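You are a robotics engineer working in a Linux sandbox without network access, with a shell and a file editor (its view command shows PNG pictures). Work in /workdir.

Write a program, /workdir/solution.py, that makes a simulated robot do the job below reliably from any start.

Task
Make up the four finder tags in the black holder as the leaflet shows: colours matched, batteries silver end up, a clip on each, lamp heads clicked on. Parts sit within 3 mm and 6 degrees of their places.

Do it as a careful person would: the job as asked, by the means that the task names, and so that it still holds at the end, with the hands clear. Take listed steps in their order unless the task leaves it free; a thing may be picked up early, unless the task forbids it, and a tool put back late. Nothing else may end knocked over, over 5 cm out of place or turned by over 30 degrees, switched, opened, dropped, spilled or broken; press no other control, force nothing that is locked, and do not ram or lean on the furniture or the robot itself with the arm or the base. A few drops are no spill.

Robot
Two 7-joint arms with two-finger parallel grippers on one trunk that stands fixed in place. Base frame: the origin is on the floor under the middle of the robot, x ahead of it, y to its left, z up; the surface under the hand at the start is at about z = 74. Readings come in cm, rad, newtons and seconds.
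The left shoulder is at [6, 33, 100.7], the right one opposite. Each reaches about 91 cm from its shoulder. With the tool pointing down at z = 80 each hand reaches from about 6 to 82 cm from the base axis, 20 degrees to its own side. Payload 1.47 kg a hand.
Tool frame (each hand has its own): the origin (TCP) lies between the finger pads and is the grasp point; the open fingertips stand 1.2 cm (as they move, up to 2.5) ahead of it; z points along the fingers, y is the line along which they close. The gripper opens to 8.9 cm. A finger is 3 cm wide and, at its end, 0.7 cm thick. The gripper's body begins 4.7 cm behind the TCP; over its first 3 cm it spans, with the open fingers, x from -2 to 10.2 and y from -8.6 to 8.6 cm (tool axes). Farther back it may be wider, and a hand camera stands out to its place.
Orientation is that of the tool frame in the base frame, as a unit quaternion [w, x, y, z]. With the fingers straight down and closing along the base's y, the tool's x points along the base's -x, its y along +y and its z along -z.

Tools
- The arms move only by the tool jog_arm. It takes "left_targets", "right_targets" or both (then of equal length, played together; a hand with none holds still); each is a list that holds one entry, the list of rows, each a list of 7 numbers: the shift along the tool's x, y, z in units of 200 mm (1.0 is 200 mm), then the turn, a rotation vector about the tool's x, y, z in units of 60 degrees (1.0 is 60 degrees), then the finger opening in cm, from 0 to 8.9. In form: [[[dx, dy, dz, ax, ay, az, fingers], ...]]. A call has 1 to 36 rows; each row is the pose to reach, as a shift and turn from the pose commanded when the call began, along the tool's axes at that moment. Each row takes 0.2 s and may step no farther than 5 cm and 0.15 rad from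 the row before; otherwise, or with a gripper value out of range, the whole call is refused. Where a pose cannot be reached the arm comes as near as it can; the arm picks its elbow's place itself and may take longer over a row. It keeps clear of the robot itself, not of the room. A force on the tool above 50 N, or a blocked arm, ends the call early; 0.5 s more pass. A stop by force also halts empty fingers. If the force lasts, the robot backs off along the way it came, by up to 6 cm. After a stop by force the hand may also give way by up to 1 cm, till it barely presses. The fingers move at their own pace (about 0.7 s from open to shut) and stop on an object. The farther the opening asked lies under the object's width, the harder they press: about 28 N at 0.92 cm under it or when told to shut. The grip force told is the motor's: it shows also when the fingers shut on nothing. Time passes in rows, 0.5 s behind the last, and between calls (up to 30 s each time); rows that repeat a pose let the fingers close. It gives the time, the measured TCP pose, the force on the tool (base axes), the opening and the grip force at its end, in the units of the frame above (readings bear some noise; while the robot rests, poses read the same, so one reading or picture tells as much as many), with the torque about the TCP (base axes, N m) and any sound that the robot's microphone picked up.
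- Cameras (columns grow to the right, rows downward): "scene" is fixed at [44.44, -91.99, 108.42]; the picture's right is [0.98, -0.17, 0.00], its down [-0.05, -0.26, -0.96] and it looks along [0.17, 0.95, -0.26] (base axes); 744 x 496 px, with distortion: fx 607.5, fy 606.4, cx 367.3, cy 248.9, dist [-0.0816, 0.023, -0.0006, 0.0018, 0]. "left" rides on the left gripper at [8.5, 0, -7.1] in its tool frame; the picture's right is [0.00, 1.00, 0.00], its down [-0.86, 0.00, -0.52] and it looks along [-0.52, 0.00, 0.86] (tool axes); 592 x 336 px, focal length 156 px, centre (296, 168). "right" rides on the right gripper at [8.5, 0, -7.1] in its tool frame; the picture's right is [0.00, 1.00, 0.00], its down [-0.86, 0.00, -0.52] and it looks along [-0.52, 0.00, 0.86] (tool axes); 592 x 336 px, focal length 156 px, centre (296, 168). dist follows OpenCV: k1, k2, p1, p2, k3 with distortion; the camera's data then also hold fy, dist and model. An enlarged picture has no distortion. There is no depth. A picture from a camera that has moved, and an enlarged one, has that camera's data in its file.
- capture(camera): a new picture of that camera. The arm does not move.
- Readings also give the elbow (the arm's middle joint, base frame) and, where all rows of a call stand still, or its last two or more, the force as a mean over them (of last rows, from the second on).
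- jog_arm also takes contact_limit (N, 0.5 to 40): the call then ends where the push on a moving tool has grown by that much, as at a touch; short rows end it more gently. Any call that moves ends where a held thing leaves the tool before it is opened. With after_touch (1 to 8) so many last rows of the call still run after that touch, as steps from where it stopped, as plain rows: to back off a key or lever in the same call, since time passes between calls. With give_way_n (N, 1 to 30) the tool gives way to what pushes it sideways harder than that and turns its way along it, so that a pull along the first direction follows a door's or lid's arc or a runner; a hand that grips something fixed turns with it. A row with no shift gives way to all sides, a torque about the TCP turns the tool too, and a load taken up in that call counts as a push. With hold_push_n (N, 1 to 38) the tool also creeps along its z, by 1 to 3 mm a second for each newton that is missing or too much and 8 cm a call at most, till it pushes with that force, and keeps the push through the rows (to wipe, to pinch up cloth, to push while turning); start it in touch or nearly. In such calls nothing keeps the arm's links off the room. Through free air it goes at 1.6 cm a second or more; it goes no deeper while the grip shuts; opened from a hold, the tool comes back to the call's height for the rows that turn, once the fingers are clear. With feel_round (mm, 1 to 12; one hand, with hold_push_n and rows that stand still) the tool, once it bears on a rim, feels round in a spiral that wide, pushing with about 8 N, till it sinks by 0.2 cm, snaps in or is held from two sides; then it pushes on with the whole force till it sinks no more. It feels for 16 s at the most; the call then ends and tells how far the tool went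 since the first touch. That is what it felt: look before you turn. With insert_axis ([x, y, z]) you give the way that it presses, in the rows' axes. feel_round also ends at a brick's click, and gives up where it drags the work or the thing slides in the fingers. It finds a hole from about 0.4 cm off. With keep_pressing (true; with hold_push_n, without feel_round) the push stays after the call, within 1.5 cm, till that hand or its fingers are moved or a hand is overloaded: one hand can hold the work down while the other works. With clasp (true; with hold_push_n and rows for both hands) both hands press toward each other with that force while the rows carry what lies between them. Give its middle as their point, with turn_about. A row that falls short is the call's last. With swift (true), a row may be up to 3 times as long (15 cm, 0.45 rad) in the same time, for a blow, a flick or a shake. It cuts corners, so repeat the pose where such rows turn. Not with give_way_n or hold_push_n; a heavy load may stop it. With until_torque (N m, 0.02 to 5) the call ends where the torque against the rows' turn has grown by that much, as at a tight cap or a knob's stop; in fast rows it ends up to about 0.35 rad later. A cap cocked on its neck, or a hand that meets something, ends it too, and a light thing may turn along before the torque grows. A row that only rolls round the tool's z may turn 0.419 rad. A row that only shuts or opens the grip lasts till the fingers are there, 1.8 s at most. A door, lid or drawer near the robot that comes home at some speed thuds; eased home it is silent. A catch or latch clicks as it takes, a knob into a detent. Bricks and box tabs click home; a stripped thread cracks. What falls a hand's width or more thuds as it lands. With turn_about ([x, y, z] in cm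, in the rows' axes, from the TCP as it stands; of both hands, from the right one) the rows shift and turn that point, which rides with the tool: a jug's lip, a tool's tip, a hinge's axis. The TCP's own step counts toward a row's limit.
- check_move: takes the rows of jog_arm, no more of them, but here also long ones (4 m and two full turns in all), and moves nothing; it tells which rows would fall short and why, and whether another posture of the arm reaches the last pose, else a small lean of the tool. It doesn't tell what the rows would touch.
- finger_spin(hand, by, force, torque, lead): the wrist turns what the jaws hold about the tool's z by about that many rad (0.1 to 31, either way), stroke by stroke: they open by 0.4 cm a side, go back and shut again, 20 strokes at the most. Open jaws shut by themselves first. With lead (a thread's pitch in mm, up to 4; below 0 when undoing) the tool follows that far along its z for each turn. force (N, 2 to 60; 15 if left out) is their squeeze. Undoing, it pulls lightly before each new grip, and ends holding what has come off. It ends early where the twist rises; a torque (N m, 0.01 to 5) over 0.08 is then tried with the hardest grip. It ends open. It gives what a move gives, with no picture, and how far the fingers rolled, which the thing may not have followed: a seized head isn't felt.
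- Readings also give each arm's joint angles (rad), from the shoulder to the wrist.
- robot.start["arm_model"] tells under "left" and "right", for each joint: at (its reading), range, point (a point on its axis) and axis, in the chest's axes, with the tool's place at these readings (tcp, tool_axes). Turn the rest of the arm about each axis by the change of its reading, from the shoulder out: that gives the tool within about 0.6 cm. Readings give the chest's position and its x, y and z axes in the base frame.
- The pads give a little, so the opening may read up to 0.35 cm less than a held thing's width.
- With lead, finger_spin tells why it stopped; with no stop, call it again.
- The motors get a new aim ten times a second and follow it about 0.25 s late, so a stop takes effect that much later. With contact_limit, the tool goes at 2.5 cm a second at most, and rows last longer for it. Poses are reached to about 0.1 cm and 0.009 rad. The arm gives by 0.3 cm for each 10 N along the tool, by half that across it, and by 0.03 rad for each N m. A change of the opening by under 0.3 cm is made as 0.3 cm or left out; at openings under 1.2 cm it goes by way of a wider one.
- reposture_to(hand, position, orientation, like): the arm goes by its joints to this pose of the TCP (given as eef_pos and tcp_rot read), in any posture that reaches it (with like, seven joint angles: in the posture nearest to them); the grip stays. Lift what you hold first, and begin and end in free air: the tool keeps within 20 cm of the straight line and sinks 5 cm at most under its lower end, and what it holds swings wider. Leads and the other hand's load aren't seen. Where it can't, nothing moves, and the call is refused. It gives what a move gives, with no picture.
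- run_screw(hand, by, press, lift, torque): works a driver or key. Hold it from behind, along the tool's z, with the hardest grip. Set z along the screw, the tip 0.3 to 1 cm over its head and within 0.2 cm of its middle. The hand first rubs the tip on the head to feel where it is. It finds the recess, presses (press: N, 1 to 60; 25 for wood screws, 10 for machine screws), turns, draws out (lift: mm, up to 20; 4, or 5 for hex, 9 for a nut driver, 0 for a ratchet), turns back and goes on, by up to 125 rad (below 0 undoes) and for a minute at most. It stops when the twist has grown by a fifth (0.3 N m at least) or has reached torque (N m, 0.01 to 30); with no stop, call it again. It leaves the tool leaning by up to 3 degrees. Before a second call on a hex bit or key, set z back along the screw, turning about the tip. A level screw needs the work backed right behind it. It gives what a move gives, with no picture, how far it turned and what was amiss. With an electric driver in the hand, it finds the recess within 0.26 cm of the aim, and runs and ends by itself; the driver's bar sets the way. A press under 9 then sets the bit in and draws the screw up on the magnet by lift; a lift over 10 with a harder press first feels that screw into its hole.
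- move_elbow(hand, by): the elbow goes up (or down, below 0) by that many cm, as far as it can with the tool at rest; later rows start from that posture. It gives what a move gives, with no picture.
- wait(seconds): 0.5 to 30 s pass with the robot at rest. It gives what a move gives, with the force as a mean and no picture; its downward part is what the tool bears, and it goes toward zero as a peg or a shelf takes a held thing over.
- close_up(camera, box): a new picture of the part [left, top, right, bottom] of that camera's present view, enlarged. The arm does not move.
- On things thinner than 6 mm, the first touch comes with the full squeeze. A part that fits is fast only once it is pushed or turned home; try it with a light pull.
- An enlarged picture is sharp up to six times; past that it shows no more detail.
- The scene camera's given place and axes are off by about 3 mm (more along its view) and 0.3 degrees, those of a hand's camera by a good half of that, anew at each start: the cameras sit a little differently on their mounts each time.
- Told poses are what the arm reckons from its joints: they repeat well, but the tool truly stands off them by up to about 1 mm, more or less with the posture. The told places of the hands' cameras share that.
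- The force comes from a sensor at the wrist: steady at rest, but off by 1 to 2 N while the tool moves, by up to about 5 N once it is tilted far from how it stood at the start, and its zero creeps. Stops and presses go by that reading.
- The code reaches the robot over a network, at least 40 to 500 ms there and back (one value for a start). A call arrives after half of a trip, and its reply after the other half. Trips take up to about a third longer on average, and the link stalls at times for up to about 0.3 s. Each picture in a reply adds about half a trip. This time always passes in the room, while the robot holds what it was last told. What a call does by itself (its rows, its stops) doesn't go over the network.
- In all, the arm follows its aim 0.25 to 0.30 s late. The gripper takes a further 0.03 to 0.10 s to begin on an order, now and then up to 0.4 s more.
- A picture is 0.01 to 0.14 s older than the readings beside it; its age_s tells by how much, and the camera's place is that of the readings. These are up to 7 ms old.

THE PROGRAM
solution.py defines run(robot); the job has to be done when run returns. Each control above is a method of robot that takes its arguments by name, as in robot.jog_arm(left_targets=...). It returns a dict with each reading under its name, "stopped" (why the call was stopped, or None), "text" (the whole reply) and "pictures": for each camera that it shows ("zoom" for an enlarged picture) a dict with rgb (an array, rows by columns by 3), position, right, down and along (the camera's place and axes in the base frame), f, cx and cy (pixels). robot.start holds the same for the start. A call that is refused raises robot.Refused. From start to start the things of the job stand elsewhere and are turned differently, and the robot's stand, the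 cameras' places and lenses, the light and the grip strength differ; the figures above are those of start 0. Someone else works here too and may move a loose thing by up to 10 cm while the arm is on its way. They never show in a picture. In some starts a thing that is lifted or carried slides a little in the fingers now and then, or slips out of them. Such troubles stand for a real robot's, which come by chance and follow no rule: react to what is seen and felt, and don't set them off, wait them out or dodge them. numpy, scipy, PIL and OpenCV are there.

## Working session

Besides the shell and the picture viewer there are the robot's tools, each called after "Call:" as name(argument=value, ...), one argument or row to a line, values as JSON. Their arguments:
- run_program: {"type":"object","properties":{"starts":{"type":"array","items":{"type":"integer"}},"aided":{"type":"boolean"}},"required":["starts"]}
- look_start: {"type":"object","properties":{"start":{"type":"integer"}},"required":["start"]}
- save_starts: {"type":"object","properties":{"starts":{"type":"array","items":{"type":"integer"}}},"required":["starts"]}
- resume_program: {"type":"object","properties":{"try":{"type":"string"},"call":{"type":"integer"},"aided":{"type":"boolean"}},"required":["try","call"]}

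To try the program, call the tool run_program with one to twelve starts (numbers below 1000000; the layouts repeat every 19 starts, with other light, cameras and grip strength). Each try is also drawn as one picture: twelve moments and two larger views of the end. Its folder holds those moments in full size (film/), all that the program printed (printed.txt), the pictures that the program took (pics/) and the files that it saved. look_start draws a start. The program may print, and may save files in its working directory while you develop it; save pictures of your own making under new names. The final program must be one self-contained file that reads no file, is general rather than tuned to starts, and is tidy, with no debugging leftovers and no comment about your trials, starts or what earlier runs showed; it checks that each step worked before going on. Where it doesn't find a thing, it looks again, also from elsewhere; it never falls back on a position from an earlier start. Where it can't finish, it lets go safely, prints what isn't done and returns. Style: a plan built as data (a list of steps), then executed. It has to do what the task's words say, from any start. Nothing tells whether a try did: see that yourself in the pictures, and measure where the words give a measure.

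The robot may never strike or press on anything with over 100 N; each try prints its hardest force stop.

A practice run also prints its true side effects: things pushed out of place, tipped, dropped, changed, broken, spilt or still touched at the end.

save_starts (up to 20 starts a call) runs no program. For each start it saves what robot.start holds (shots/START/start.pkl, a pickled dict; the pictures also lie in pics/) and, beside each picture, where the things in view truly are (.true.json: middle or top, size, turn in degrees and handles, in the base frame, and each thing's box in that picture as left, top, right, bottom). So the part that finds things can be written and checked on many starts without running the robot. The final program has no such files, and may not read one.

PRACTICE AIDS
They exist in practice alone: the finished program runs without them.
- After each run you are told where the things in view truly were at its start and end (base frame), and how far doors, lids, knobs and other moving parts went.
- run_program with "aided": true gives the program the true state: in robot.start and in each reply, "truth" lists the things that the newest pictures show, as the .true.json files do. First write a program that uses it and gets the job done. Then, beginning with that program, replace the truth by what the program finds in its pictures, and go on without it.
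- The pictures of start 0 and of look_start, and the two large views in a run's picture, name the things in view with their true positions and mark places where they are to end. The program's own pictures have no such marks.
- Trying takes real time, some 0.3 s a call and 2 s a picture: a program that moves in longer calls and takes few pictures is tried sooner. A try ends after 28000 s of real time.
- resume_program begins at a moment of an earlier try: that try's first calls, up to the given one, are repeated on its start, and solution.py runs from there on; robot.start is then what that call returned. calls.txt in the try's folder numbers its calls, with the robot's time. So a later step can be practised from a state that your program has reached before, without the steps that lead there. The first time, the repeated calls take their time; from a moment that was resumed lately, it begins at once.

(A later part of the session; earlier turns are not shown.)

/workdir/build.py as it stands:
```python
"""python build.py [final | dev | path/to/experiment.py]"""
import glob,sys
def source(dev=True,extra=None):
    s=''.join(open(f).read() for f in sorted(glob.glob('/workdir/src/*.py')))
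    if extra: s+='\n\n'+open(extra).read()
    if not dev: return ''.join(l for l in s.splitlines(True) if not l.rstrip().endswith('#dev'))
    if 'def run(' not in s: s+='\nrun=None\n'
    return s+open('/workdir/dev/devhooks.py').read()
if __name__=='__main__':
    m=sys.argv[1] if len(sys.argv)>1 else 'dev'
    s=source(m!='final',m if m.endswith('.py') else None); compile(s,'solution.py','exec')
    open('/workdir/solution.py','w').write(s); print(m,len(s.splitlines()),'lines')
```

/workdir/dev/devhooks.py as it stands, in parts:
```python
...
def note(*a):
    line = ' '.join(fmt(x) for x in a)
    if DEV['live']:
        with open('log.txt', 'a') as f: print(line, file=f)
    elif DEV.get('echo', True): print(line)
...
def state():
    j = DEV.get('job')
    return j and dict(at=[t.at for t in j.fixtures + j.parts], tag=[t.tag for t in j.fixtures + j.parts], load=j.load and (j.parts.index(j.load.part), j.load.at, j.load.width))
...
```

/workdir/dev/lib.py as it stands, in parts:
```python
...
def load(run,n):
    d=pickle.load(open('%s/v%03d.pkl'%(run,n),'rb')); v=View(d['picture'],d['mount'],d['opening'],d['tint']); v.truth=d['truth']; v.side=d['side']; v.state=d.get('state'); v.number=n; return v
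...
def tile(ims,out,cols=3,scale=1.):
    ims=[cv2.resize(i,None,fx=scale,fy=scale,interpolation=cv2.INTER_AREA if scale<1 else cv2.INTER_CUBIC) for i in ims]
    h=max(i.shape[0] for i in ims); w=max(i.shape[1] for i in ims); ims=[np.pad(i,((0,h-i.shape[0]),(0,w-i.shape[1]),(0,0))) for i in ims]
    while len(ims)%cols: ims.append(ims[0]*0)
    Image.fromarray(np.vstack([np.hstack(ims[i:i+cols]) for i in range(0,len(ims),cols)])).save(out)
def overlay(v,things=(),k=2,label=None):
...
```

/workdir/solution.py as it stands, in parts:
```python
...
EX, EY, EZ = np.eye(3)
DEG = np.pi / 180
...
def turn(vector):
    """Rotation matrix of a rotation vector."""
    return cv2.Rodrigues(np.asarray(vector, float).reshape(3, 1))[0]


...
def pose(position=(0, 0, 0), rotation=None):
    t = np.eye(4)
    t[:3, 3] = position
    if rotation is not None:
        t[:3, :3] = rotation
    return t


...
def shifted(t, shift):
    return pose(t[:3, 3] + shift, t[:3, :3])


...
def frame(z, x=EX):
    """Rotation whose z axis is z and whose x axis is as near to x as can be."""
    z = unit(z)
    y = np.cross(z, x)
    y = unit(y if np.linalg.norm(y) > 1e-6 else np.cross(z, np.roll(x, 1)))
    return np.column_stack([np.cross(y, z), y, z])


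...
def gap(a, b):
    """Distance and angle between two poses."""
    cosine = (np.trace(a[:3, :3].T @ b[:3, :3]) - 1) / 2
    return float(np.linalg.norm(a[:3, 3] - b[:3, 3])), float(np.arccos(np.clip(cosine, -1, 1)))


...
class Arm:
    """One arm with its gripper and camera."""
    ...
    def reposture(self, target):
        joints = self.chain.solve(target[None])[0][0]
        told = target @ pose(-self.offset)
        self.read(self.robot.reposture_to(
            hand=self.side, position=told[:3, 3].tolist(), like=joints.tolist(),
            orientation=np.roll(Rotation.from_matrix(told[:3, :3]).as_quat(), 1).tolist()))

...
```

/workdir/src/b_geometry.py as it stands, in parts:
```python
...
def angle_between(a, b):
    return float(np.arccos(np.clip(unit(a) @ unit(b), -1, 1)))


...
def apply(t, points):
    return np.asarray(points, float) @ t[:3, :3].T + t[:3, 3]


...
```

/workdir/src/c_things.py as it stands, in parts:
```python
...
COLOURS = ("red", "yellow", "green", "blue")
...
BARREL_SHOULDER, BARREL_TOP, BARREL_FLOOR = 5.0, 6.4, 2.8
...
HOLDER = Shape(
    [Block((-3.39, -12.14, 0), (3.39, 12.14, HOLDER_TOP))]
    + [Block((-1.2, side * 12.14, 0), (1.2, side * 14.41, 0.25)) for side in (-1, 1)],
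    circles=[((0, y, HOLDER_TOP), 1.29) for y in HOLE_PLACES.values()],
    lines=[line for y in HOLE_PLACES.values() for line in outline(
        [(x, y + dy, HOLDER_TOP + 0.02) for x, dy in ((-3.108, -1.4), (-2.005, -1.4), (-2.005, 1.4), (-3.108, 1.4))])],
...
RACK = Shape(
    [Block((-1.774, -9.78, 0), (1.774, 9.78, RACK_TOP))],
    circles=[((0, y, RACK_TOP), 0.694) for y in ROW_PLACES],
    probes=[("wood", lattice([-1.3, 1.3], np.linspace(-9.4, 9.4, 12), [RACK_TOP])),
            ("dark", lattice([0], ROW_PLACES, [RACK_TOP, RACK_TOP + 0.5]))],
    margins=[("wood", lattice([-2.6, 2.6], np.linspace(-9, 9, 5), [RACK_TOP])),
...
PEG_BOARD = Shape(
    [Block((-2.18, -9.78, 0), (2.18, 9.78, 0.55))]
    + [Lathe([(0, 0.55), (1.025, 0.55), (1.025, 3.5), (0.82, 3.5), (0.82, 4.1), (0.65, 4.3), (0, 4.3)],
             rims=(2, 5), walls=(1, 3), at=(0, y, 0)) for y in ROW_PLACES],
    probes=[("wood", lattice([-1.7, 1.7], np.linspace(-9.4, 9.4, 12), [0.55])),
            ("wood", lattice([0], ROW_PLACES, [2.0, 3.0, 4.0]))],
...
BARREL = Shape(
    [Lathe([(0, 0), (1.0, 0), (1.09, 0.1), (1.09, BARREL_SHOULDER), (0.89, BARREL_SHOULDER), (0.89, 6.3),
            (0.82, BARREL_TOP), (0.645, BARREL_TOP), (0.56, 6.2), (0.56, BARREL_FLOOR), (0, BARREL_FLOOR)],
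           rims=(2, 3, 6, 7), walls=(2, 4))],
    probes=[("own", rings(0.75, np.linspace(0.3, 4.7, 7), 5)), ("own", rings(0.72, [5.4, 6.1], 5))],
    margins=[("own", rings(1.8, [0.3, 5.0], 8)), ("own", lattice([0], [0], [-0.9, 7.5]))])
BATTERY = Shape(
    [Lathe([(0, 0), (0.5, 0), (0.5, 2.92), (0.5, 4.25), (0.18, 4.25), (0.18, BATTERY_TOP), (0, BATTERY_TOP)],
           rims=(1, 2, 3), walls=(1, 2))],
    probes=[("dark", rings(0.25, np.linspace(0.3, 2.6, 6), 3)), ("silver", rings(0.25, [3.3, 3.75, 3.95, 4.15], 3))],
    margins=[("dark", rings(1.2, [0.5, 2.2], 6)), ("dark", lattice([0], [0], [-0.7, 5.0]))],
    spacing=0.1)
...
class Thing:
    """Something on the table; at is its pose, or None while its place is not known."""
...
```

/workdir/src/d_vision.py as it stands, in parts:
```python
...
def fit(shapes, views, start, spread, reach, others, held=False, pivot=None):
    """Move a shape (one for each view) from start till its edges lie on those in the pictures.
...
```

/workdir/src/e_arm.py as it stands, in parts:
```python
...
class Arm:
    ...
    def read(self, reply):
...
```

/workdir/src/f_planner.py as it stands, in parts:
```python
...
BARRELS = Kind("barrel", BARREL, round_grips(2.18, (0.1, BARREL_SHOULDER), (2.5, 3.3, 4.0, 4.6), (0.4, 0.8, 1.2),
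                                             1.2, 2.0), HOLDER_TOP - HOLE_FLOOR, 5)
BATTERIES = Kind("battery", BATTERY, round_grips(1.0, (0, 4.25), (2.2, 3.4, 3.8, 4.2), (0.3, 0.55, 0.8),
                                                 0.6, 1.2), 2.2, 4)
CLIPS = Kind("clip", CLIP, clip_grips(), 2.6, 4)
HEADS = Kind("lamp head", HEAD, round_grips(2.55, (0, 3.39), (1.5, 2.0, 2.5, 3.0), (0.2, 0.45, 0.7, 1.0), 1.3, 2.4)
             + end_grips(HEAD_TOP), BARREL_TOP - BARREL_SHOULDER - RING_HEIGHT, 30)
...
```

```bash
cd /workdir; for s in 8 4 3 12; do tail -1 runs/011_start$s/log.txt; done; cat > dev/brief.py <<'E'
import sys,re
# prints moves with only the noteworthy lines
for run in sys.argv[1:]:
    print('==',run); v=None; last=None
    for l in open('runs/%s/log.txt'%run):
        l=l.rstrip()
        if l.startswith('   view'): v=l.split()[1]; continue
        if l.startswith('MOVE'):
            m=re.match(r'MOVE (\w+) (.*) (left|right) (\w+) (\S+) .*lean (\S+)',l); print('M v%s'%v,m[1],m[2],m[3][0],m[4],m[5][:4],'lean',m[6][:-4])
        elif l.startswith('load'):
            n=[float(x) for x in re.findall(r'-?\d+\.\d+',l)]
            if 'true' in l and (max(map(abs,n[10:13]))>.17 or max(map(abs,n[4:7]))>.15 or max(map(abs,n[7:10]))>2.5): print('   v%s'%v,re.sub(r'(\.\d\d)\d',r'\1',l))
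        elif l.startswith('TROUBLE'):
            if l!=last: print('   v%s'%v,l[:120])
            last=l
        elif 'short after' in l or 'fell short' in l: print('   ',l[:110])
        elif l.startswith('   #') and ('heard' in l and 'snap' not in l or 'left the' in l): print('   ',l[:30],l[l.rfind(']')+1:][:100])
E
python dev/brief.py 011_start8 011_start4 011_start12
```

```text
real seconds 818.041 cpu 68.849
real seconds 608.105 cpu 53.583
real seconds 1334.390 cpu 94.656
real seconds 1145.443 cpu 80.750
== 011_start8
M v12 red red barrel l fit 0.44 lean 0
   v16 load red barrel 0.84 [0.78 0.91 145.50] [-0.16 0.00 -0.06] [-0.00 -0.07 0.00] true-est(tool) [-0.06 0.01 -0.12] tilt 0 vs 0.0
      short after push -0.004 [-0.101 0.041 -0.004] [-1.900 0.400 4.480]
M v20 yellow yellow barrel l fit 0.44 lean 0
      short after push 0.021 [-0.088 0.086 0.021] [-1.900 0.500 3.770]
M v28 green green barrel l fit 0.54 lean 10
      short after push -0.044 [-0.075 0.045 -0.044] [-2.350 0.560 3.380]
M v36 blue blue barrel l fit 0.60 lean 10
      short after push 0.029 [-0.114 0.064 0.029] [-1.740 -0.010 2.590]
M v44 red battery l fit 0.64 lean 10
M v52 yellow battery l fit 0.64 lean 10
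M v60 green battery l fit 0.65 lean 10
M v68 blue battery l fit 0.69 lean 10
M v78 red clip l fit 2.19 lean 42
M v88 yellow clip l fit 1.89 lean 42
M v98 green clip l fit 1.73 lean 42
M v112 blue clip r fit 2.66 lean 42
   v116 load clip 0.61 [0.60 0.64 189.29] [-0.17 0.00 -0.04] [-1.75 0.03 1.07] true-est(tool) [-0.06 -0.06 -0.03] tilt 42 vs 42.8
   v118 TROUBLE the clip can't be fitted as it is held
M v121 blue clip l fit 2.20 lean 42
M v129 yellow yellow lamp head r fit 4.36 lean 80
      short after push -0.027 [-0.041 0.092 -0.027] [-0.840 -0.440 7.020]
M v137 green green lamp head r fit 4.27 lean 60
   v138 TROUBLE the green lamp head has been moved
M v140 green green lamp head r fit 4.02 lean 60
      short after push 0.022 [0.219 -0.054 0.020] [-0.270 -0.190 8.060]
M v148 red red lamp head l aside 7.45 lean -0
M v155 red red lamp head l fit 3.99 lean 60
M v163 blue blue lamp head r aside 1.89 lean 90
M v170 blue blue lamp head r fit 3.91 lean 60
      short after push -0.102 [-0.021 0.084 -0.101] [-1.240 -0.680 7.940]
== 011_start4
M v12 red red barrel l fit 0.44 lean 0
M v20 yellow yellow barrel l fit 0.44 lean 0
M v28 green green barrel l fit 0.58 lean 0
M v36 blue blue barrel l fit 0.56 lean 10
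      short after push 0.043 [-0.238 0.047 0.043] [-2.040 0.810 6.550]
M v44 red battery l fit 0.64 lean 10
M v52 yellow battery l fit 0.64 lean 10
M v60 green battery l fit 0.64 lean 10
M v68 blue battery l fit 0.70 lean 10
       #172 jog l 17  t 248.300 [5  stopped in row 6 (left hand): the held thing left the tool; the commanded pose is now the measured 
   v72 TROUBLE the left arm was stopped: stopped in row 6 (left hand): the held thing left the tool; the commanded pose is now 
M v74 blue battery l aside 7.70 lean 90
M v81 blue battery l aside 4.79 lean 90
   v85 TROUBLE there is no way to put the battery down
== 011_start12
M v12 red red barrel l fit 0.45 lean 0
      short after push -0.034 [-0.111 0.068 -0.034] [-1.230 1.000 3.880]
M v20 yellow yellow barrel l fit 0.44 lean 0
   v24 load yellow barrel 0.88 [0.87 0.89 177.61] [-0.16 -0.00 0.00] [0.34 0.09 0.00] true-est(tool) [-0.02 -0.01 -0.07] tilt 0 vs 0.4
      short after push 0.034 [0.002 0.132 0.034] [-1.380 1.290 3.970]
M v28 green green barrel l fit 0.47 lean 0
      short after push 0.032 [-0.001 0.144 0.032] [-0.840 1.170 3.500]
M v36 blue blue barrel l fit 0.65 lean 10
M v44 red battery l fit 0.64 lean 10
M v52 yellow battery l fit 0.64 lean 10
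M v60 green battery l fit 0.65 lean 10
      short after push -0.637 [0.247 0.294 -0.636] [-0.530 -0.180 6.400]
M v68 blue battery l fit 0.68 lean 10
   v71 TROUBLE the battery does not lie as it did
M v73 blue battery l fit 0.66 lean 10
M v83 red clip l fit 1.85 lean 42
      short after push 1.131 [0.055 -0.170 1.131] [-1.170 0.810 8.550]
   v90 TROUBLE the clip did not go home
   v91 load clip 0.81 [0.76 0.88 190.69] [-0.05 -0.02 -0.09] [0.60 -4.83 0.76] true-est(tool) [0.04 -0.00 -0.16] tilt 5 vs 4.7
M v93 red clip l fit 1.87 lean 42
   v97 load clip 0.60 [0.69 0.54 189.69] [-0.16 0.01 -0.04] [-2.29 0.63 1.79] true-est(tool) [0.02 -0.03 -0.14] tilt 42 vs 41.8
M v107 yellow clip r fit 2.12 lean 42
   v111 load clip 0.61 [0.71 0.54 189.78] [-0.05 0.01 -0.03] [-2.67 0.31 1.55] true-est(tool) [0.07 -0.04 -0.05] tilt 42 vs 42.3
M v117 green clip r fit 4.40 lean 42
      short after push 1.304 [0.368 0.092 1.302] [-1.050 -0.440 6.620]
M v127 green clip l fit 2.09 lean 42
   v131 load clip 0.56 [0.72 0.45 189.49] [-0.16 -0.00 -0.03] [-1.38 0.12 1.91] true-est(tool) [0.04 0.01 -0.14] tilt 43 vs 42.3
M v137 blue clip r fit 3.52 lean 42
   v141 load clip 0.58 [0.76 0.45 189.87] [-0.15 0.02 -0.09] [-2.23 0.34 1.50] true-est(tool) [0.03 -0.04 -0.05] tilt 42 vs 42.3
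   v141 TROUBLE the clip can't be fitted as it is held
      fell short; swing
M v144 blue clip l fit 2.06 lean 42
      short after push 1.211 [0.246 0.074 1.210] [-0.360 0.520 8.380]
   v151 TROUBLE the clip did not go home
   v152 load clip 0.78 [0.72 0.87 190.59] [-0.02 -0.01 -0.05] [0.54 -2.50 0.76] true-est(tool) [0.03 -0.03 -0.07] tilt 3 vs 2.7
M v154 blue clip l fit 1.67 lean 42
   v158 load clip 0.61 [0.69 0.54 189.69] [-0.15 0.02 -0.06] [-2.35 0.31 1.63] true-est(tool) [-0.03 0.01 -0.13] tilt 42 vs 41.7
M v162 red red lamp head l fit 4.06 lean 70
       #440 jog l 25  t 814.100 [3  stopped in row 5 (left hand): the held thing left the tool; the commanded pose is now the measured 
   v166 TROUBLE the left arm was stopped: stopped in row 5 (left hand): the held thing left the tool; the commanded pose is now 
M v170 yellow yellow lamp head l fit 4.68 lean 80
   v175 load yellow lamp head 0.64 [0.83 0.50 132.77] [-0.03 0.01 -0.04] [0.13 3.20 1.02] true-est(tool) [0.06 -0.04 -0.00] tilt 3 vs 3.2
M v178 green green lamp head l fit 3.82 lean 80
      short after push 0.448 [-0.187 -0.168 0.447] [-1.680 -0.630 7.630]
   v185 TROUBLE the green lamp head did not go home
      fell short; swing
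M v188 green green lamp head l fit 3.86 lean 80
      short after push 0.510 [-0.119 -0.008 0.509] [-2.110 -0.430 7.910]
      fell short; swing
M v198 green green lamp head l fit 3.90 lean 80
      short after push 0.013 [0.035 -0.126 0.013] [-2.130 -0.500 6.390]
M v206 blue blue lamp head l fit 4.71 lean 80
M v214 red red lamp head l aside 2.82 lean 90
M v221 red red lamp head l fit 4.26 lean 80
```

```bash
cd /workdir && grep calibrate runs/011_start*/log.txt | cut -c10-; awk '/^MOVE/{n++} n==1' runs/011_start8/log.txt | sed 's/ q \[[^]]*\]//' | cut -c1-215
```

```text
start12/log.txt:calibrate left [0.074 0.012 -0.256] [-0.000 0.000 0.000] 0.839
start12/log.txt:calibrate right [0.085 -0.039 -0.178] [-0.001 0.000 -0.001] 0.850
start3/log.txt:calibrate left [0.007 -0.011 -0.052] [0.001 -0.000 0.000] 0.927
start3/log.txt:calibrate right [0.076 0.033 -0.170] [0.001 -0.000 -0.001] 0.932
start4/log.txt:calibrate left [-0.164 -0.116 0.024] [0.001 0.000 -0.000] 0.870
start8/log.txt:calibrate left [0.022 -0.053 0.047] [-0.000 0.000 0.001] 0.914
start8/log.txt:calibrate right [0.115 0.088 -0.009] [-0.003 0.001 -0.001] 0.791
MOVE red red barrel left fit 0.449 [65.60 23.03 79.20]z[0.003 0.006 -1.000]x[0.966 -0.259 0.001] lean 0.000 0.900
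   #26 rep l 0  t 41.100 [65.71, 22.93, 98.93] w 2.380 g 0.100 F [-0.5, -0.4, -0.1]  
   #27 jog l 5  t 43.600 [65.54, 23.03, 83.73] w 3.040 g 0.000 F [-0.4, 0.0, -0.1]  
   view 13 f 156
   view 14 f 544
track red barrel 0.877 [0.853 0.918 170.95] [-0.060 -0.066 -0.024] 0.282
   #30 jog l 2  t 45.300 [65.64, 23.03, 83.25] w 3.040 g 0.000 F [-0.5, -0.7, -0.3]  
   #31 jog l 11 {'contact_limit': 6} t 48.200 [65.65, 22.94, 79.17] w 3.040 g 0.100 F [-0.4, -0.4, -0.1]  
   view 15 f 403
track red barrel 0.878 [0.853 0.918 182.40] [0.017 -0.000 -0.015] 0.051
   #33 jog l 2  t 50.000 [65.65, 22.93, 79.22] w 2.150 g 22.800 F [-0.5, -0.4, 0.1]  
lost red barrel
   view 16 f 416
load red barrel 0.841 [0.786 0.918 145.50] [-0.168 0.001 -0.062] [-0.008 -0.076 0.000] true-est(tool) [-0.067 0.015 -0.123] tilt 0 vs 0.0
  setting 0.001 23
  stand off [-2.485 -4.339 2.980] 0.582
   #35 jog l 14  t 54.000 [59.96, 0.82, 85.8] w 2.150 g 22.600 F [-0.3, -0.4, -0.2]  
   view 17 f 391
load red barrel 0.844 [0.791 0.918 142.93] [-0.003 -0.002 -0.001] [0.093 -0.011 0.000] true-est(tool) [0.044 0.035 -0.100] tilt 0 vs 0.0
   view 18 f 553
base holder 0.812 [0.825 0.810 240.00] [-0.035 -0.038 0.052] [0.030 -0.092 57.30]
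  setting 0.000 23
   #38 jog l 4  t 56.100 [62.38, 5.25, 82.75] w 2.150 g 22.300 F [-0.3, -0.3, -0.1]  
   view 19 f 390
load red barrel 0.835 [0.775 0.918 143.10] [0.056 -0.003 -0.033] [0.054 0.259 0.001] true-est(tool) [0.007 0.050 -0.067] tilt 0 vs 0.4
   #40 jog l 3  t 57.700 [62.3, 5.16, 82.1] w 2.150 g 22.800 F [0.0, -0.2, -0.4]  
   #41 jog l 2  t 58.800 [62.43, 5.25, 82.11] w 2.150 g 22.600 F [0.1, -0.3, -0.1]  
  start error [0.078 0.054 0.006] 0.043
   #42 jog l 18 {'contact_limit': 4} t 60.400 [62.42, 5.23, 81.68] w 2.150 g 22.500 F [-1.0, -0.5, -0.4] stopped in row 5 (left hand): the force on the tool changed by as much as was asked; the commanded pose now li
  short 1.856 [0.069 0.031 1.856] [-1.000 -0.500 -0.400]
   #43 jog l 10 {'hold_push_n': 8, 'insert_axis': [0.007508759979231329, 0.0006848999203526234, 0.9999715743138268], 'feel_round': 3} t 64.800 [62.25, 5.24, 79.82] w 2.150 g 22.800 F [-0.4, -0.2, 0.5] stopped in row
  short after push -0.004 [-0.101 0.041 -0.004] [-1.900 0.400 4.480]
   #44 jog l 2  t 66.100 [62.25, 5.24, 79.82] w 2.960 g 0.100 F [-0.2, -0.5, -0.3]  
   #45 jog l 6  t 68.000 [62.34, 5.24, 85.27] w 2.960 g 0.100 F [-0.5, -0.5, -0.3]  
   view 20 f 484
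verify red barrel 0.850 [0.839 0.882 128.90] [0.181 -0.060 0.037] [-0.305 -0.838 -0.056]
   truth [{'name': 'tag barrel', 'centre': [62.2, 5.3, 77.8], 'size': [2.2, 2.2, 6.4], 'yaw': -39.0, 'tilt': 0, 'foot_top_z': [74.6, 81.0]}]
```

```bash
cd /workdir && python dev/brief.py 011_start3 | sed -n '9,200p' | grep -v ' load ' | cut -c1-100; awk '/^MOVE red clip/{n++} n==1' runs/011_start12/log.txt | sed 's/ q \[[^]]*\]//; s/stopped in row.*//' | cut -c1-190 | sed -n '12,32p'
```

```text
M v68 blue battery l fit 1.02 lean 20
M v78 red clip l fit 2.40 lean 42
      short after push 1.201 [0.083 -0.002 1.202] [-0.700 -0.940 7.270]
   v85 TROUBLE the clip did not go home
M v88 red clip l fit 1.76 lean 42
      short after push -0.383 [0.274 -0.075 -0.380] [-1.730 -1.120 6.720]
M v102 yellow clip r fit 3.47 lean 42
M v112 green clip r fit 2.37 lean 42
      short after push 1.285 [0.003 -0.130 1.284] [0.320 -0.030 7.470]
M v122 green clip l fit 1.86 lean 42
      short after push 1.738 [0.088 -0.287 1.739] [-0.490 -0.450 7.120]
M v132 green clip l fit 1.74 lean 42
      short after push 0.880 [0.150 -0.116 0.880] [-1.330 0.250 7.150]
M v142 green clip l fit 1.68 lean 42
      short after push -0.208 [0.150 -0.197 -0.208] [-1.810 0.250 6.210]
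M v152 blue clip r aside 4.84 lean 42
M v159 blue clip l fit 2.20 lean 42
      short after push 1.298 [-0.058 0.002 1.298] [-1.160 -0.570 7.520]
M v169 blue clip l fit 1.63 lean 42
      short after push 1.243 [0.275 -0.146 1.242] [-0.880 -0.600 7.580]
M v179 blue clip l fit 1.67 lean 42
      short after push 1.340 [0.351 -0.063 1.338] [-0.860 -0.880 7.600]
M v189 blue clip l fit 1.65 lean 42
      short after push 1.238 [0.025 0.059 1.239] [-0.510 -0.660 7.630]
M v199 blue clip l fit 1.62 lean 42
M v207 red red lamp head r fit 4.38 lean 70
      short after push 0.706 [-0.004 0.293 0.707] [0.010 0.490 7.700]
   v214 TROUBLE the red lamp head did not go home
M v217 red red lamp head r fit 3.83 lean 70
M v225 green green lamp head r fit 3.99 lean 60
      short after push 0.722 [-0.032 0.236 0.717] [1.110 0.850 7.470]
   v232 TROUBLE the green lamp head did not go home
M v235 green green lamp head r fit 3.77 lean 60
      short after push 0.107 [0.044 -0.336 0.115] [1.280 0.920 6.850]
M v243 yellow yellow lamp head l fit 5.22 lean 60
M v251 blue blue lamp head r aside 1.96 lean 90
M v258 blue blue lamp head l fit 4.14 lean 80
      short after push 0.070 [0.396 0.160 0.067] [-2.200 -2.350 6.900]
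   #209 jog l 2  t 346.200 [50.75, -9.88, 76.99] w 2.600 g 23.700 F [0.1, 0.3, 0.0]  
lost clip
   view 87 f 617
load clip 0.491 [0.514 0.483 97.48] [-0.085 0.010 -0.013] [-0.900 1.661 1.540] true-est(tool) [-0.035 0.037 -0.106] tilt 42 vs 41.9
  setting 0.577 0
  stand off [-5.000 -0.066 0.000] 1.083
   #211 jog l 10  t 350.000 [51.05, -0.0, 85.2] w 2.600 g 24.600 F [-0.8, 0.2, 0.7]  
   view 88 f 823
load clip 0.808 [0.768 0.864 190.46] [0.015 0.007 -0.013] [-0.160 -0.417 -0.179] true-est(tool) [0.026 0.024 -0.046] tilt 1 vs 0.5
   view 89 f 877
base red barrel 0.821 [0.864 0.800 112.31] [-0.077 0.111 0.035] [0.134 -0.023 57.30]
  setting 0.564 0
   #214 jog l 5  t 353.200 [56.09, 0.24, 85.06] w 2.600 g 24.100 F [-0.8, -0.2, 0.7]  
   view 90 f 826
load clip 0.836 [0.811 0.875 190.61] [0.003 0.000 0.009] [0.109 0.341 -0.130] true-est(tool) [0.043 -0.030 -0.077] tilt 0 vs 0.3
   #216 jog l 3  t 355.300 [55.98, 0.26, 84.48] w 2.600 g 24.500 F [-1.0, -0.1, 0.8]  
   #217 jog l 2  t 356.600 [55.97, 0.23, 84.48] w 2.600 g 24.200 F [-0.9, -0.1, 0.9]  
  start error [-0.043 0.001 -0.019] 0.256
   #218 jog l 22 {'contact_limit': 4} t 360.500 [56.13, 0.2, 82.81] w 2.600 g 23.900 F [-1.0, -0.2, 1.1] 
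  short 1.211 [0.124 -0.030 1.211] [-1.000 -0.200 1.100]
   #219 jog l 10 {'hold_push_n': 8, 'insert_axis': [-0.6640276777395522, 0.013134031072448543, 0.7475926299955116], 'feel_round': 3} t 378.100 [56.06, 0.06, 82.73] w 2.600 g 24.600 F [-0.2, 
```

```bash
cd /workdir && cat >> dev/lib.py <<'E'
NAMES=[('holder',HOLDER,None),('battery rack',RACK,None),('peg board',PEG_BOARD,None)]+[(c+' '+k.name,k.shape,c) for k in (BARRELS,HEADS) for c in COLOURS]+[(k.name,k.shape,None) for k in (BATTERIES,CLIPS) for c in COLOURS]
def world(v):
    T=[Thing(n,s,c,at) for (n,s,c),at in zip(NAMES,v.state['at'])]
    for t,g in zip(T,v.state['tag']): t.tag=g
    L=v.state['load']; ld=None
    if L: ld=T[3+L[0]]; ld.at=v.tool@L[1]; ld.held=L[1]; ld.width=L[2]
    return T,ld
E
cat > dev/ov.py <<'E'
exec(open('/workdir/dev/lib.py').read())
ims=[]
for a in sys.argv[2:]:
    if a.startswith('0'): run='runs/'+a; continue
    v=load(run,int(a)); T,ld=world(v); ims.append(overlay(v,T,k=2))
c=int(sys.argv[1]); tile(ims,'/workdir/tmp/show.png',cols=c,scale=1.33/c)
E
python dev/ov.py 3 011_start12 88 89 90 91 150 151 184 185 186
```

```text
(no output)
```

View /workdir/tmp/show.png

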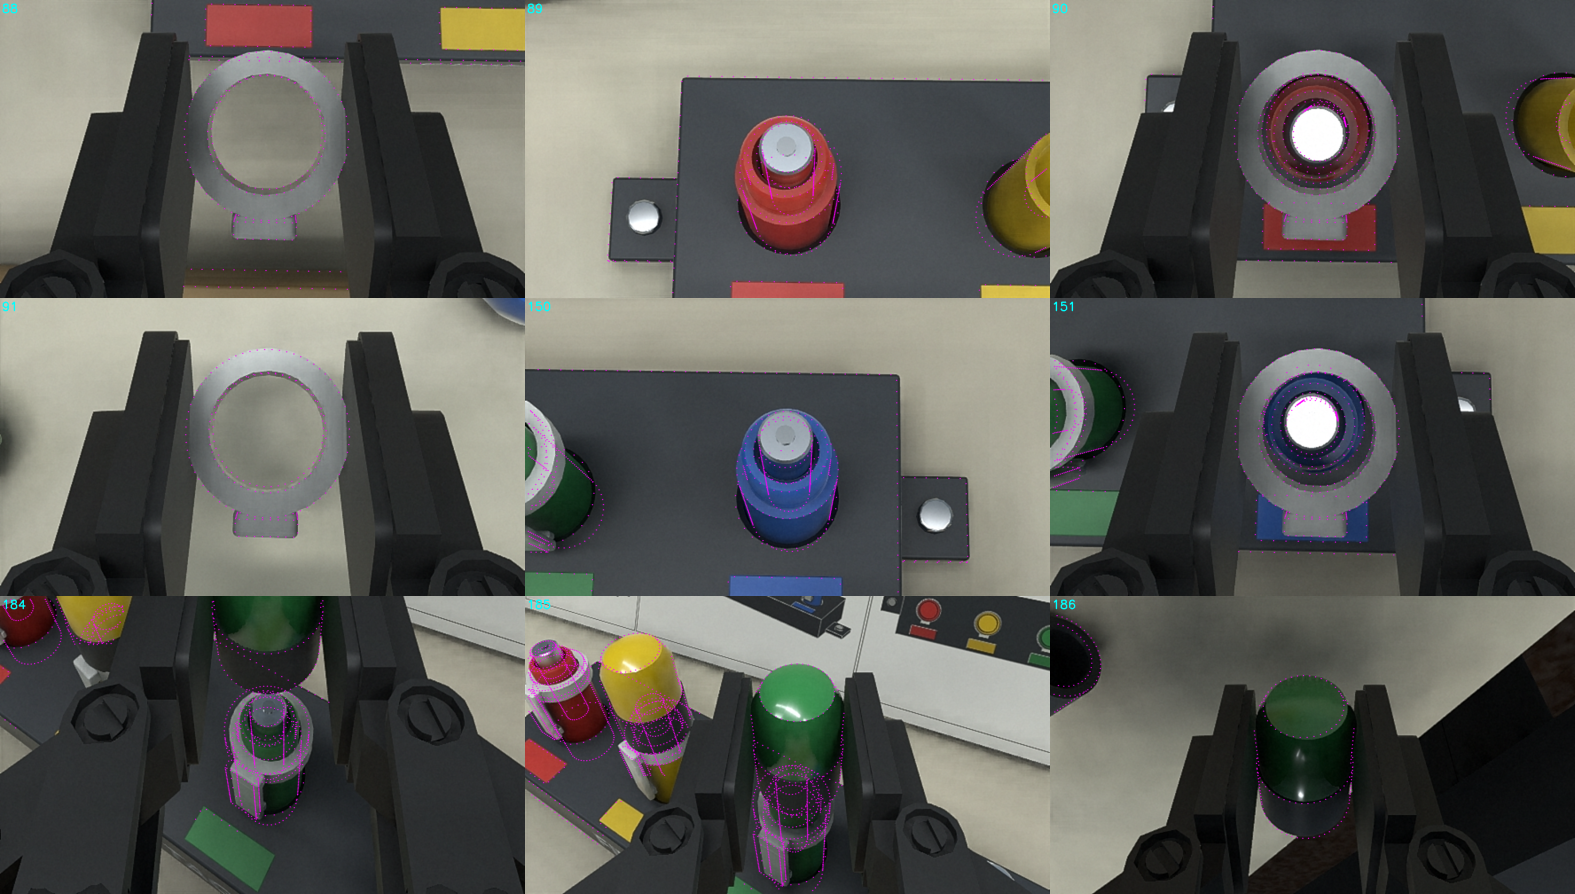

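```bash
cd /workdir && cat > dev/exp_track.py <<'E'
def run(robot):
    L,Rr=Arm(robot,'left'),Arm(robot,'right')
    Rr.reposture(pose((25,-55,102),frame(-EZ)))
    a=L; T=pose((56,0,92),frame(-EZ)@turn(EY*-42*DEG))
    if T[0,2]<0: T=pose((56,0,92),frame(-EZ)@turn(EY*42*DEG))
    a.reposture(T); cmd=T.copy(); out=[]
    def mv(d,n=2,rows=1,**kw):
        nonlocal cmd
        R=[[*map(float,(np.array(d)*min((k+1)/rows,1))@cmd[:3,:3]/20),0,0,0,8.9] for k in range(rows+n-1)]
        a.read(robot.robot.jog_arm(left_targets=[R],**kw)); cmd=shifted(cmd,np.array(d,float))
        return '%d,%d,%d'%tuple(np.round((a.tool[:3,3]-cmd[:3,3])*100))+'(%.1f)'%(gap(a.tool,cmd)[1]/DEG)
    print('still',[mv((0,0,0)) for _ in range(3)])
    for name,d,k,kw in (('down',(0,0,-.2),10,{}),('x+',(.03,0,0),8,{}),('x-',(-.03,0,0),8,{}),('y+',(0,.03,0),8,{}),('y-',(0,-.03,0),8,{}),('up',(0,0,.5),4,{}),
        ('down lim',(0,0,-.4),5,dict(contact_limit=4,rows=3)),('up2',(0,0,2),1,dict(rows=5)),('down n1',(0,0,-.4),5,dict(n=1,rows=3)),('up2',(0,0,2),1,dict(rows=5)),('down n8',(0,0,-.4),5,dict(n=8,rows=3)),('still',(0,0,0),3,dict(n=10))):
        print(name,' '.join(mv(d,**kw) for _ in range(k)), a.joints)
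E
python - <<'E'
import build
s=build.source(True,'dev/exp_track.py'); open('/workdir/solution.py','w').write(s)
E
```

```text
(no output)
```

Call:
run_program(
  starts=[12],
  aided=true,
)

```text
start 12: the program ran to its end; ended at 116 s after 71 calls; force stops 0; side effects: none; picture: runs/012_start12/film.png
truly, at the start (base frame, cm): tag barrel middle [42.1, 25.8, 77.2], turned 83.0 degrees; battery middle [46.1, 13.3, 76.7], turned -90.0 degrees; parcel clip middle [49.8, -9.5, 74.4], turned -109.0 degrees; tag barrel middle [41.5, -5.3, 77.2], turned -7.0 degrees; battery middle [46.1, 8.1, 76.7], turned -90.0 degrees; parcel clip middle [39.2, -33.8, 74.4], turned -88.0 degrees; tag barrel middle [50.3, -14.7, 77.2], turned 122.0 degrees; battery middle [46.1, 2.9, 76.7], turned -90.0 degrees; parcel clip middle [51.7, -28.0, 74.4], turned 143.0 degrees; tag barrel middle [41.7, 20.3, 77.2], turned 59.0 degrees; battery middle [46.1, -2.3, 76.7], turned -90.0 degrees; parcel clip middle [58.2, -29.6, 74.4], turned -5.0 degrees; lamp head middle [34.3, -19.6, 75.3], turned -129.0 degrees; lamp head middle [33.6, -25.9, 75.3], turned 93.0 degrees; lamp head middle [34.0, 0.7, 75.3], turned -40.0 degrees; lamp head middle [39.7, -13.5, 75.3], turned 154.0 degrees
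truly, at the end (base frame, cm): tag barrel middle [42.1, 25.8, 77.2], turned 83.0 degrees; battery middle [46.1, 13.3, 76.7], turned -90.0 degrees; parcel clip middle [49.8, -9.5, 74.4], turned -109.0 degrees; tag barrel middle [41.5, -5.3, 77.2], turned -7.0 degrees; battery middle [46.1, 8.1, 76.7], turned -90.0 degrees; parcel clip middle [39.2, -33.8, 74.4], turned -88.0 degrees; tag barrel middle [50.3, -14.7, 77.2], turned 122.0 degrees; battery middle [46.1, 2.9, 76.7], turned -90.0 degrees; parcel clip middle [51.7, -28.0, 74.4], turned 143.0 degrees; tag barrel middle [41.7, 20.3, 77.2], turned 59.0 degrees; battery middle [46.1, -2.3, 76.7], turned -90.0 degrees; parcel clip middle [58.2, -29.6, 74.4], turned -5.0 degrees; lamp head middle [34.3, -19.6, 75.3], turned -129.0 degrees; lamp head middle [33.6, -25.9, 75.3], turned 93.0 degrees; lamp head middle [34.0, 0.7, 75.3], turned -40.0 degrees; lamp head middle [39.7, -13.5, 75.3], turned 154.0 degrees
still ['2,-1,2(0.2)', '2,-1,2(0.2)', '2,-2,2(0.2)']
down 2,-3,0(0.2) 0,-3,-1(0.2) 1,-1,0(0.2) 3,-2,1(0.2) 1,-3,0(0.2) 0,-2,1(0.2) 0,-4,2(0.2) 2,-3,4(0.2) 2,-4,4(0.2) 2,-2,3(0.2) [ 0.707  0.267 -0.07   2.086 -1.19   0.426  1.672]
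x+ -2,-3,3(0.2) 9,4,3(0.2) 5,4,3(0.2) 2,4,3(0.2) -1,4,3(0.2) 4,0,3(0.2) 1,0,4(0.2) -2,0,4(0.2) [ 0.703  0.272 -0.072  2.08  -1.189  0.422  1.667]
x- 1,0,4(0.2) 3,0,4(0.2) -1,1,5(0.2) 2,1,5(0.2) 5,1,5(0.2) 8,1,5(0.2) 0,6,5(0.2) 4,5,5(0.2) [ 0.705  0.267 -0.072  2.087 -1.192  0.424  1.67 ]
y+ 4,3,5(0.2) 4,-1,5(0.2) 4,-4,5(0.2) 4,-7,5(0.2) 8,2,4(0.2) 8,-2,4(0.2) 0,-3,3(0.2) 1,5,6(0.2) [ 0.702  0.262 -0.073  2.093 -1.196  0.421  1.672]
y- 1,7,6(0.2) -1,0,4(0.2) -1,4,4(0.2) -1,7,4(0.2) 5,-4,5(0.2) 5,0,5(0.2) 5,3,5(0.2) 5,6,5(0.2) [ 0.705  0.267 -0.07   2.086 -1.192  0.424  1.67 ]
up 1,-5,0(0.2) -1,-3,-1(0.2) 1,-3,1(0.1) -1,-2,3(0.2) [ 0.696  0.229 -0.054  2.086 -1.126  0.449  1.599]
down lim 3,5,-2(0.2) 4,3,-3(0.2) 4,4,-4(0.2) 1,2,-6(0.2) 2,1,4(0.2) [ 0.703  0.267 -0.068  2.087 -1.192  0.424  1.672]
up2 1,4,-7(0.2) [ 0.695  0.229 -0.052  2.087 -1.129  0.447  1.602]
down n1 -1,0,1(0.2) 1,-1,-3(0.2) 0,1,-5(0.2) -4,1,-7(0.2) 0,0,-5(0.2) [ 0.703  0.269 -0.068  2.087 -1.196  0.424  1.677]
up2 -3,-2,-7(0.2) [ 0.693  0.23  -0.051  2.087 -1.129  0.449  1.602]
down n8 1,-3,3(0.2) 2,6,2(0.2) 3,3,0(0.2) -1,4,-6(0.2) 1,6,-5(0.2) [ 0.7    0.267 -0.066  2.087 -1.197  0.424  1.676]
still 1,6,-5(0.2) 1,6,-5(0.2) 1,6,-5(0.2) [ 0.7    0.267 -0.066  2.087 -1.197  0.424  1.676]
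```

```bash
cd /workdir && for s in 3 12 8; do awk '/^MOVE/{c=($0~/ clip .* fit/); if(c) printf "\n%s %s:",$2,$4} c&&/^   view/{v=$2} c&&/^  start error/{printf " v%s se %s %s %s",v,$3,$4,$5} c&&/^  short [-0-9]/{printf " short %s %s %s %s F %s %s %s",$2,$3,$4,$5,$6,$7,$8} c&&/^verify/{printf " ok yaw %s",$NF}' runs/011_start$s/log.txt; echo; done | sed -E 's/(\.[0-9]{2})[0-9]/\1/g'; python dev/ov.py 4 011_start3 85 95 119 129 139 149 166 176 186 196 206 109
```

```text
red left: v85 se [0.03 -0.01 0.05] short 1.32 [-0.00 -0.01 1.32] F [-0.80 -0.60 0.40]
red left: v95 se [-0.01 0.00 0.04] short 1.33 [0.03 -0.00 1.34] F [-0.80 -0.20 -0.30] ok yaw 6.25]
yellow right: v109 se [0.02 -0.00 -0.01] short -0.02 [0.05 0.02 -0.02] F [0.00 0.20 0.80] ok yaw 1.13]
green right: v119 se [-0.04 0.10 -0.00] short 1.43 [0.10 -0.00 1.43] F [0.10 0.20 0.60]
green left: v129 se [0.00 0.01 -0.07] short 1.81 [0.01 -0.00 1.81] F [-0.60 -0.90 0.90]
green left: v139 se [0.00 -0.02 0.04] short 1.27 [-0.00 -0.02 1.27] F [-1.00 -0.40 0.20]
green left: v149 se [-0.00 0.02 -0.01] short 1.24 [0.08 -0.03 1.24] F [-1.20 -0.30 0.20] ok yaw 3.03]
blue left: v166 se [-0.03 -0.04 0.00] short 1.37 [0.00 -0.07 1.37] F [-1.00 -0.30 0.20]
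blue left: v176 se [0.02 0.00 -0.01] short 1.42 [-0.00 -0.11 1.42] F [-1.10 -0.30 1.00]
blue left: v186 se [-0.04 -0.02 0.00] short 1.37 [0.06 -0.08 1.37] F [-1.10 -0.30 0.60]
blue left: v196 se [-0.06 0.05 -0.06] short 1.36 [0.02 0.04 1.36] F [-0.60 -0.80 1.00]
blue left: v206 se [-0.02 -0.02 -0.00] short -0.11 [0.08 0.00 -0.11] F [-0.40 0.10 2.60] ok yaw 0.66]

red left: v90 se [-0.04 0.00 -0.01] short 1.21 [0.12 -0.03 1.21] F [-1.00 -0.20 1.10]
red left: v100 se [0.00 0.03 -0.02] short -0.18 [0.05 0.02 -0.18] F [-0.60 0.20 2.50] ok yaw -0.36]
yellow right: v114 se [-0.04 0.03 -0.00] short -0.06 [0.01 0.05 -0.06] F [-0.50 0.20 0.00] ok yaw -2.28]
green right: v124 se [-0.04 0.03 -0.02] short 1.29 [0.10 -0.00 1.29] F [-0.70 -0.50 -1.10]
green left: v134 se [-0.07 0.04 0.00] short -0.18 [0.00 -0.02 -0.18] F [-0.80 0.40 3.30] ok yaw -1.26]
blue right:
blue left: v151 se [-0.01 0.01 -0.03] short 1.25 [0.06 -0.03 1.25] F [-0.70 -0.20 1.40]
blue left: v161 se [-0.02 0.00 -0.07] short -0.18 [0.02 0.02 -0.18] F [-0.40 -0.20 1.90] ok yaw -0.87]

red left: v85 se [0.04 0.03 -0.01] short -0.14 [0.02 -0.00 -0.14] F [-1.10 0.50 2.60] ok yaw 0.88]
yellow left: v95 se [0.03 0.04 -0.03] short -0.10 [0.02 -0.08 -0.10] F [-0.20 0.40 2.30] ok yaw 1.75]
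green left: v105 se [-0.04 -0.05 0.05] short -0.14 [0.04 -0.03 -0.14] F [-0.10 0.30 2.50] ok yaw -1.23]
blue right:
blue left: v128 se [-0.03 0.00 -0.05] short -0.17 [0.02 -0.02 -0.17] F [-0.30 0.90 1.60] ok yaw -2.02]
```

View /workdir/tmp/show.png

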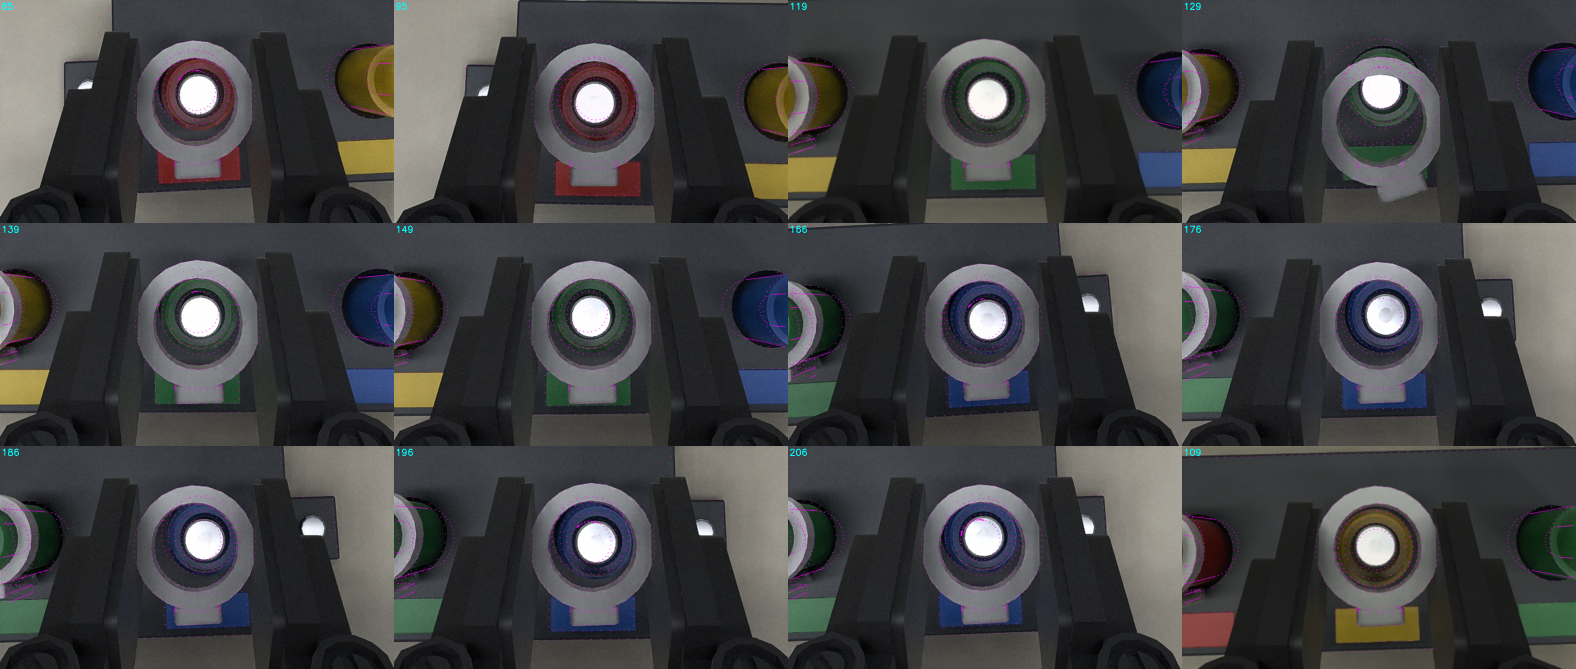

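```bash
cd /workdir && cat > dev/t6.py <<'E'
exec(open('/workdir/dev/lib.py').read())
for a in sys.argv[1:]:
    if a.startswith('0'): run='runs/'+a; print(a); continue
    v=load(run,int(a)); T,ld=world(v)
    base=min((t for t in T if t.shape is BARREL and t.tag),key=lambda t:np.linalg.norm((t.middle-ld.middle)[:2]))
    others=[t for t in T if t.at is not None and t is not base]
    top=apply(base.at,BARREL_TOP*EZ)
    f=fit([BARREL],[v],base.at,(.15,.15,.06,.005,.005,.1),.12,others,pivot=top)
    bat=min((t for t in T if t.shape is BATTERY and t.tag),key=lambda t:np.linalg.norm((t.middle-ld.middle)[:2]))
    g=fit([BATTERY],[v],base.at@pose(BARREL_FLOOR*EZ),(.15,.15,.06,.005,.005,.1),.12,[t for t in T if t.at is not None and t is not bat])
    note(a,'d',apply(f.at,BARREL_TOP*EZ)-top,'sup %.2f n %d'%(f.support,f.count),'batt',apply(g.at,3.6*EZ)-top,'%.2f'%g.support,'slant %.0f'%(angle_between(v.eye-top,EZ)/DEG),'tilt',base.at[:2,2]/DEG,ld.at[:2,2]/DEG)
E
python dev/t6.py 011_start3 85 95 109 119 129 139 149 166 176 186 196 206 011_start12 90 100 114 124 134 151 161 011_start8 85 95 105 128 | sed -E 's/(\.[0-9]{2})[0-9]/\1/g'
```

```text
011_start3
85 d [0.01 -0.05 -0.00] sup 0.50 n 80 batt [-0.06 -0.01 0.00] 0.65 slant 2 tilt [-0.44 -0.36] [-0.46 -0.42]
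95 d [0.03 0.01 0.00] sup 0.45 n 91 batt [-0.00 0.04 0.00] 0.47 slant 1 tilt [-0.55 -0.30] [-0.52 -0.11]
109 d [-0.01 0.02 0.04] sup 0.83 n 107 batt [0.05 0.01 0.01] 0.84 slant 1 tilt [0.59 -0.17] [0.30 -0.27]
119 d [-0.00 -0.03 0.03] sup 0.79 n 92 batt [-0.01 0.02 0.01] 0.85 slant 1 tilt [0.29 -0.42] [0.33 -0.52]
129 d [0.05 -0.01 -0.00] sup 0.61 n 79 batt [-0.09 0.03 -0.00] 0.56 slant 2 tilt [0.13 0.14] [-0.03 0.14]
139 d [0.08 0.03 -0.01] sup 0.85 n 88 batt [-0.01 0.01 0.00] 0.90 slant 3 tilt [0.14 0.18] [0.32 0.17]
149 d [0.05 0.02 -0.02] sup 0.82 n 88 batt [0.01 0.01 -0.00] 0.87 slant 2 tilt [0.26 0.20] [0.33 0.18]
166 d [0.02 -0.00 -0.00] sup 0.37 n 90 batt [0.02 -0.02 0.00] 0.61 slant 2 tilt [0.17 -0.38] [0.20 -0.33]
176 d [0.00 0.01 0.01] sup 0.42 n 90 batt [0.03 -0.09 -0.00] 0.87 slant 1 tilt [0.02 -0.61] [0.03 -0.68]
186 d [0.01 0.02 0.01] sup 0.47 n 77 batt [-0.02 -0.01 0.00] 0.51 slant 2 tilt [0.21 -0.32] [0.62 0.02]
196 d [0.01 -0.06 0.00] sup 0.41 n 83 batt [-0.02 -0.00 0.00] 0.58 slant 2 tilt [0.55 -0.73] [0.60 -0.74]
206 d [0.05 0.02 -0.00] sup 0.78 n 85 batt [0.02 0.01 -0.02] 0.88 slant 3 tilt [0.28 0.14] [0.57 0.21]
011_start12
90 d [0.03 0.00 0.00] sup 0.93 n 107 batt [-0.01 -0.03 -0.02] 0.83 slant 3 tilt [0.13 -0.02] [-0.02 -0.22]
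100 d [0.03 -0.01 -0.03] sup 0.91 n 90 batt [0.03 -0.02 -0.01] 0.88 slant 4 tilt [0.17 -0.03] [0.32 0.06]
114 d [0.00 0.03 -0.00] sup 0.86 n 107 batt [0.00 0.03 -0.02] 0.81 slant 3 tilt [0.32 0.00] [0.17 -0.17]
124 d [0.04 0.00 0.04] sup 0.86 n 103 batt [0.00 0.01 -0.00] 0.85 slant 3 tilt [0.23 -0.02] [0.08 0.17]
134 d [0.02 0.00 -0.03] sup 0.89 n 94 batt [-0.01 0.01 -0.01] 0.78 slant 3 tilt [0.10 0.00] [0.25 -0.21]
151 d [0.03 0.00 -0.01] sup 0.89 n 92 batt [0.06 0.03 -0.01] 0.81 slant 3 tilt [0.20 -0.03] [0.20 0.20]
161 d [0.02 0.01 -0.04] sup 0.89 n 92 batt [0.03 0.03 -0.02] 0.79 slant 4 tilt [0.24 -0.00] [0.40 0.21]
011_start8
85 d [0.04 0.01 0.01] sup 0.88 n 107 batt [0.00 0.05 -0.00] 0.65 slant 2 tilt [0.27 0.18] [0.08 0.06]
95 d [0.04 0.02 -0.00] sup 0.84 n 100 batt [-0.05 0.06 -0.01] 0.66 slant 3 tilt [0.37 -0.15] [0.33 0.04]
105 d [0.04 0.00 0.01] sup 0.76 n 107 batt [-0.06 -0.00 -0.00] 0.69 slant 2 tilt [0.20 -0.11] [0.55 -0.26]
128 d [0.03 0.01 0.00] sup 0.73 n 107 batt [0.09 -0.03 0.00] 0.89 slant 2 tilt [0.30 -0.15] [0.49 -0.12]
```

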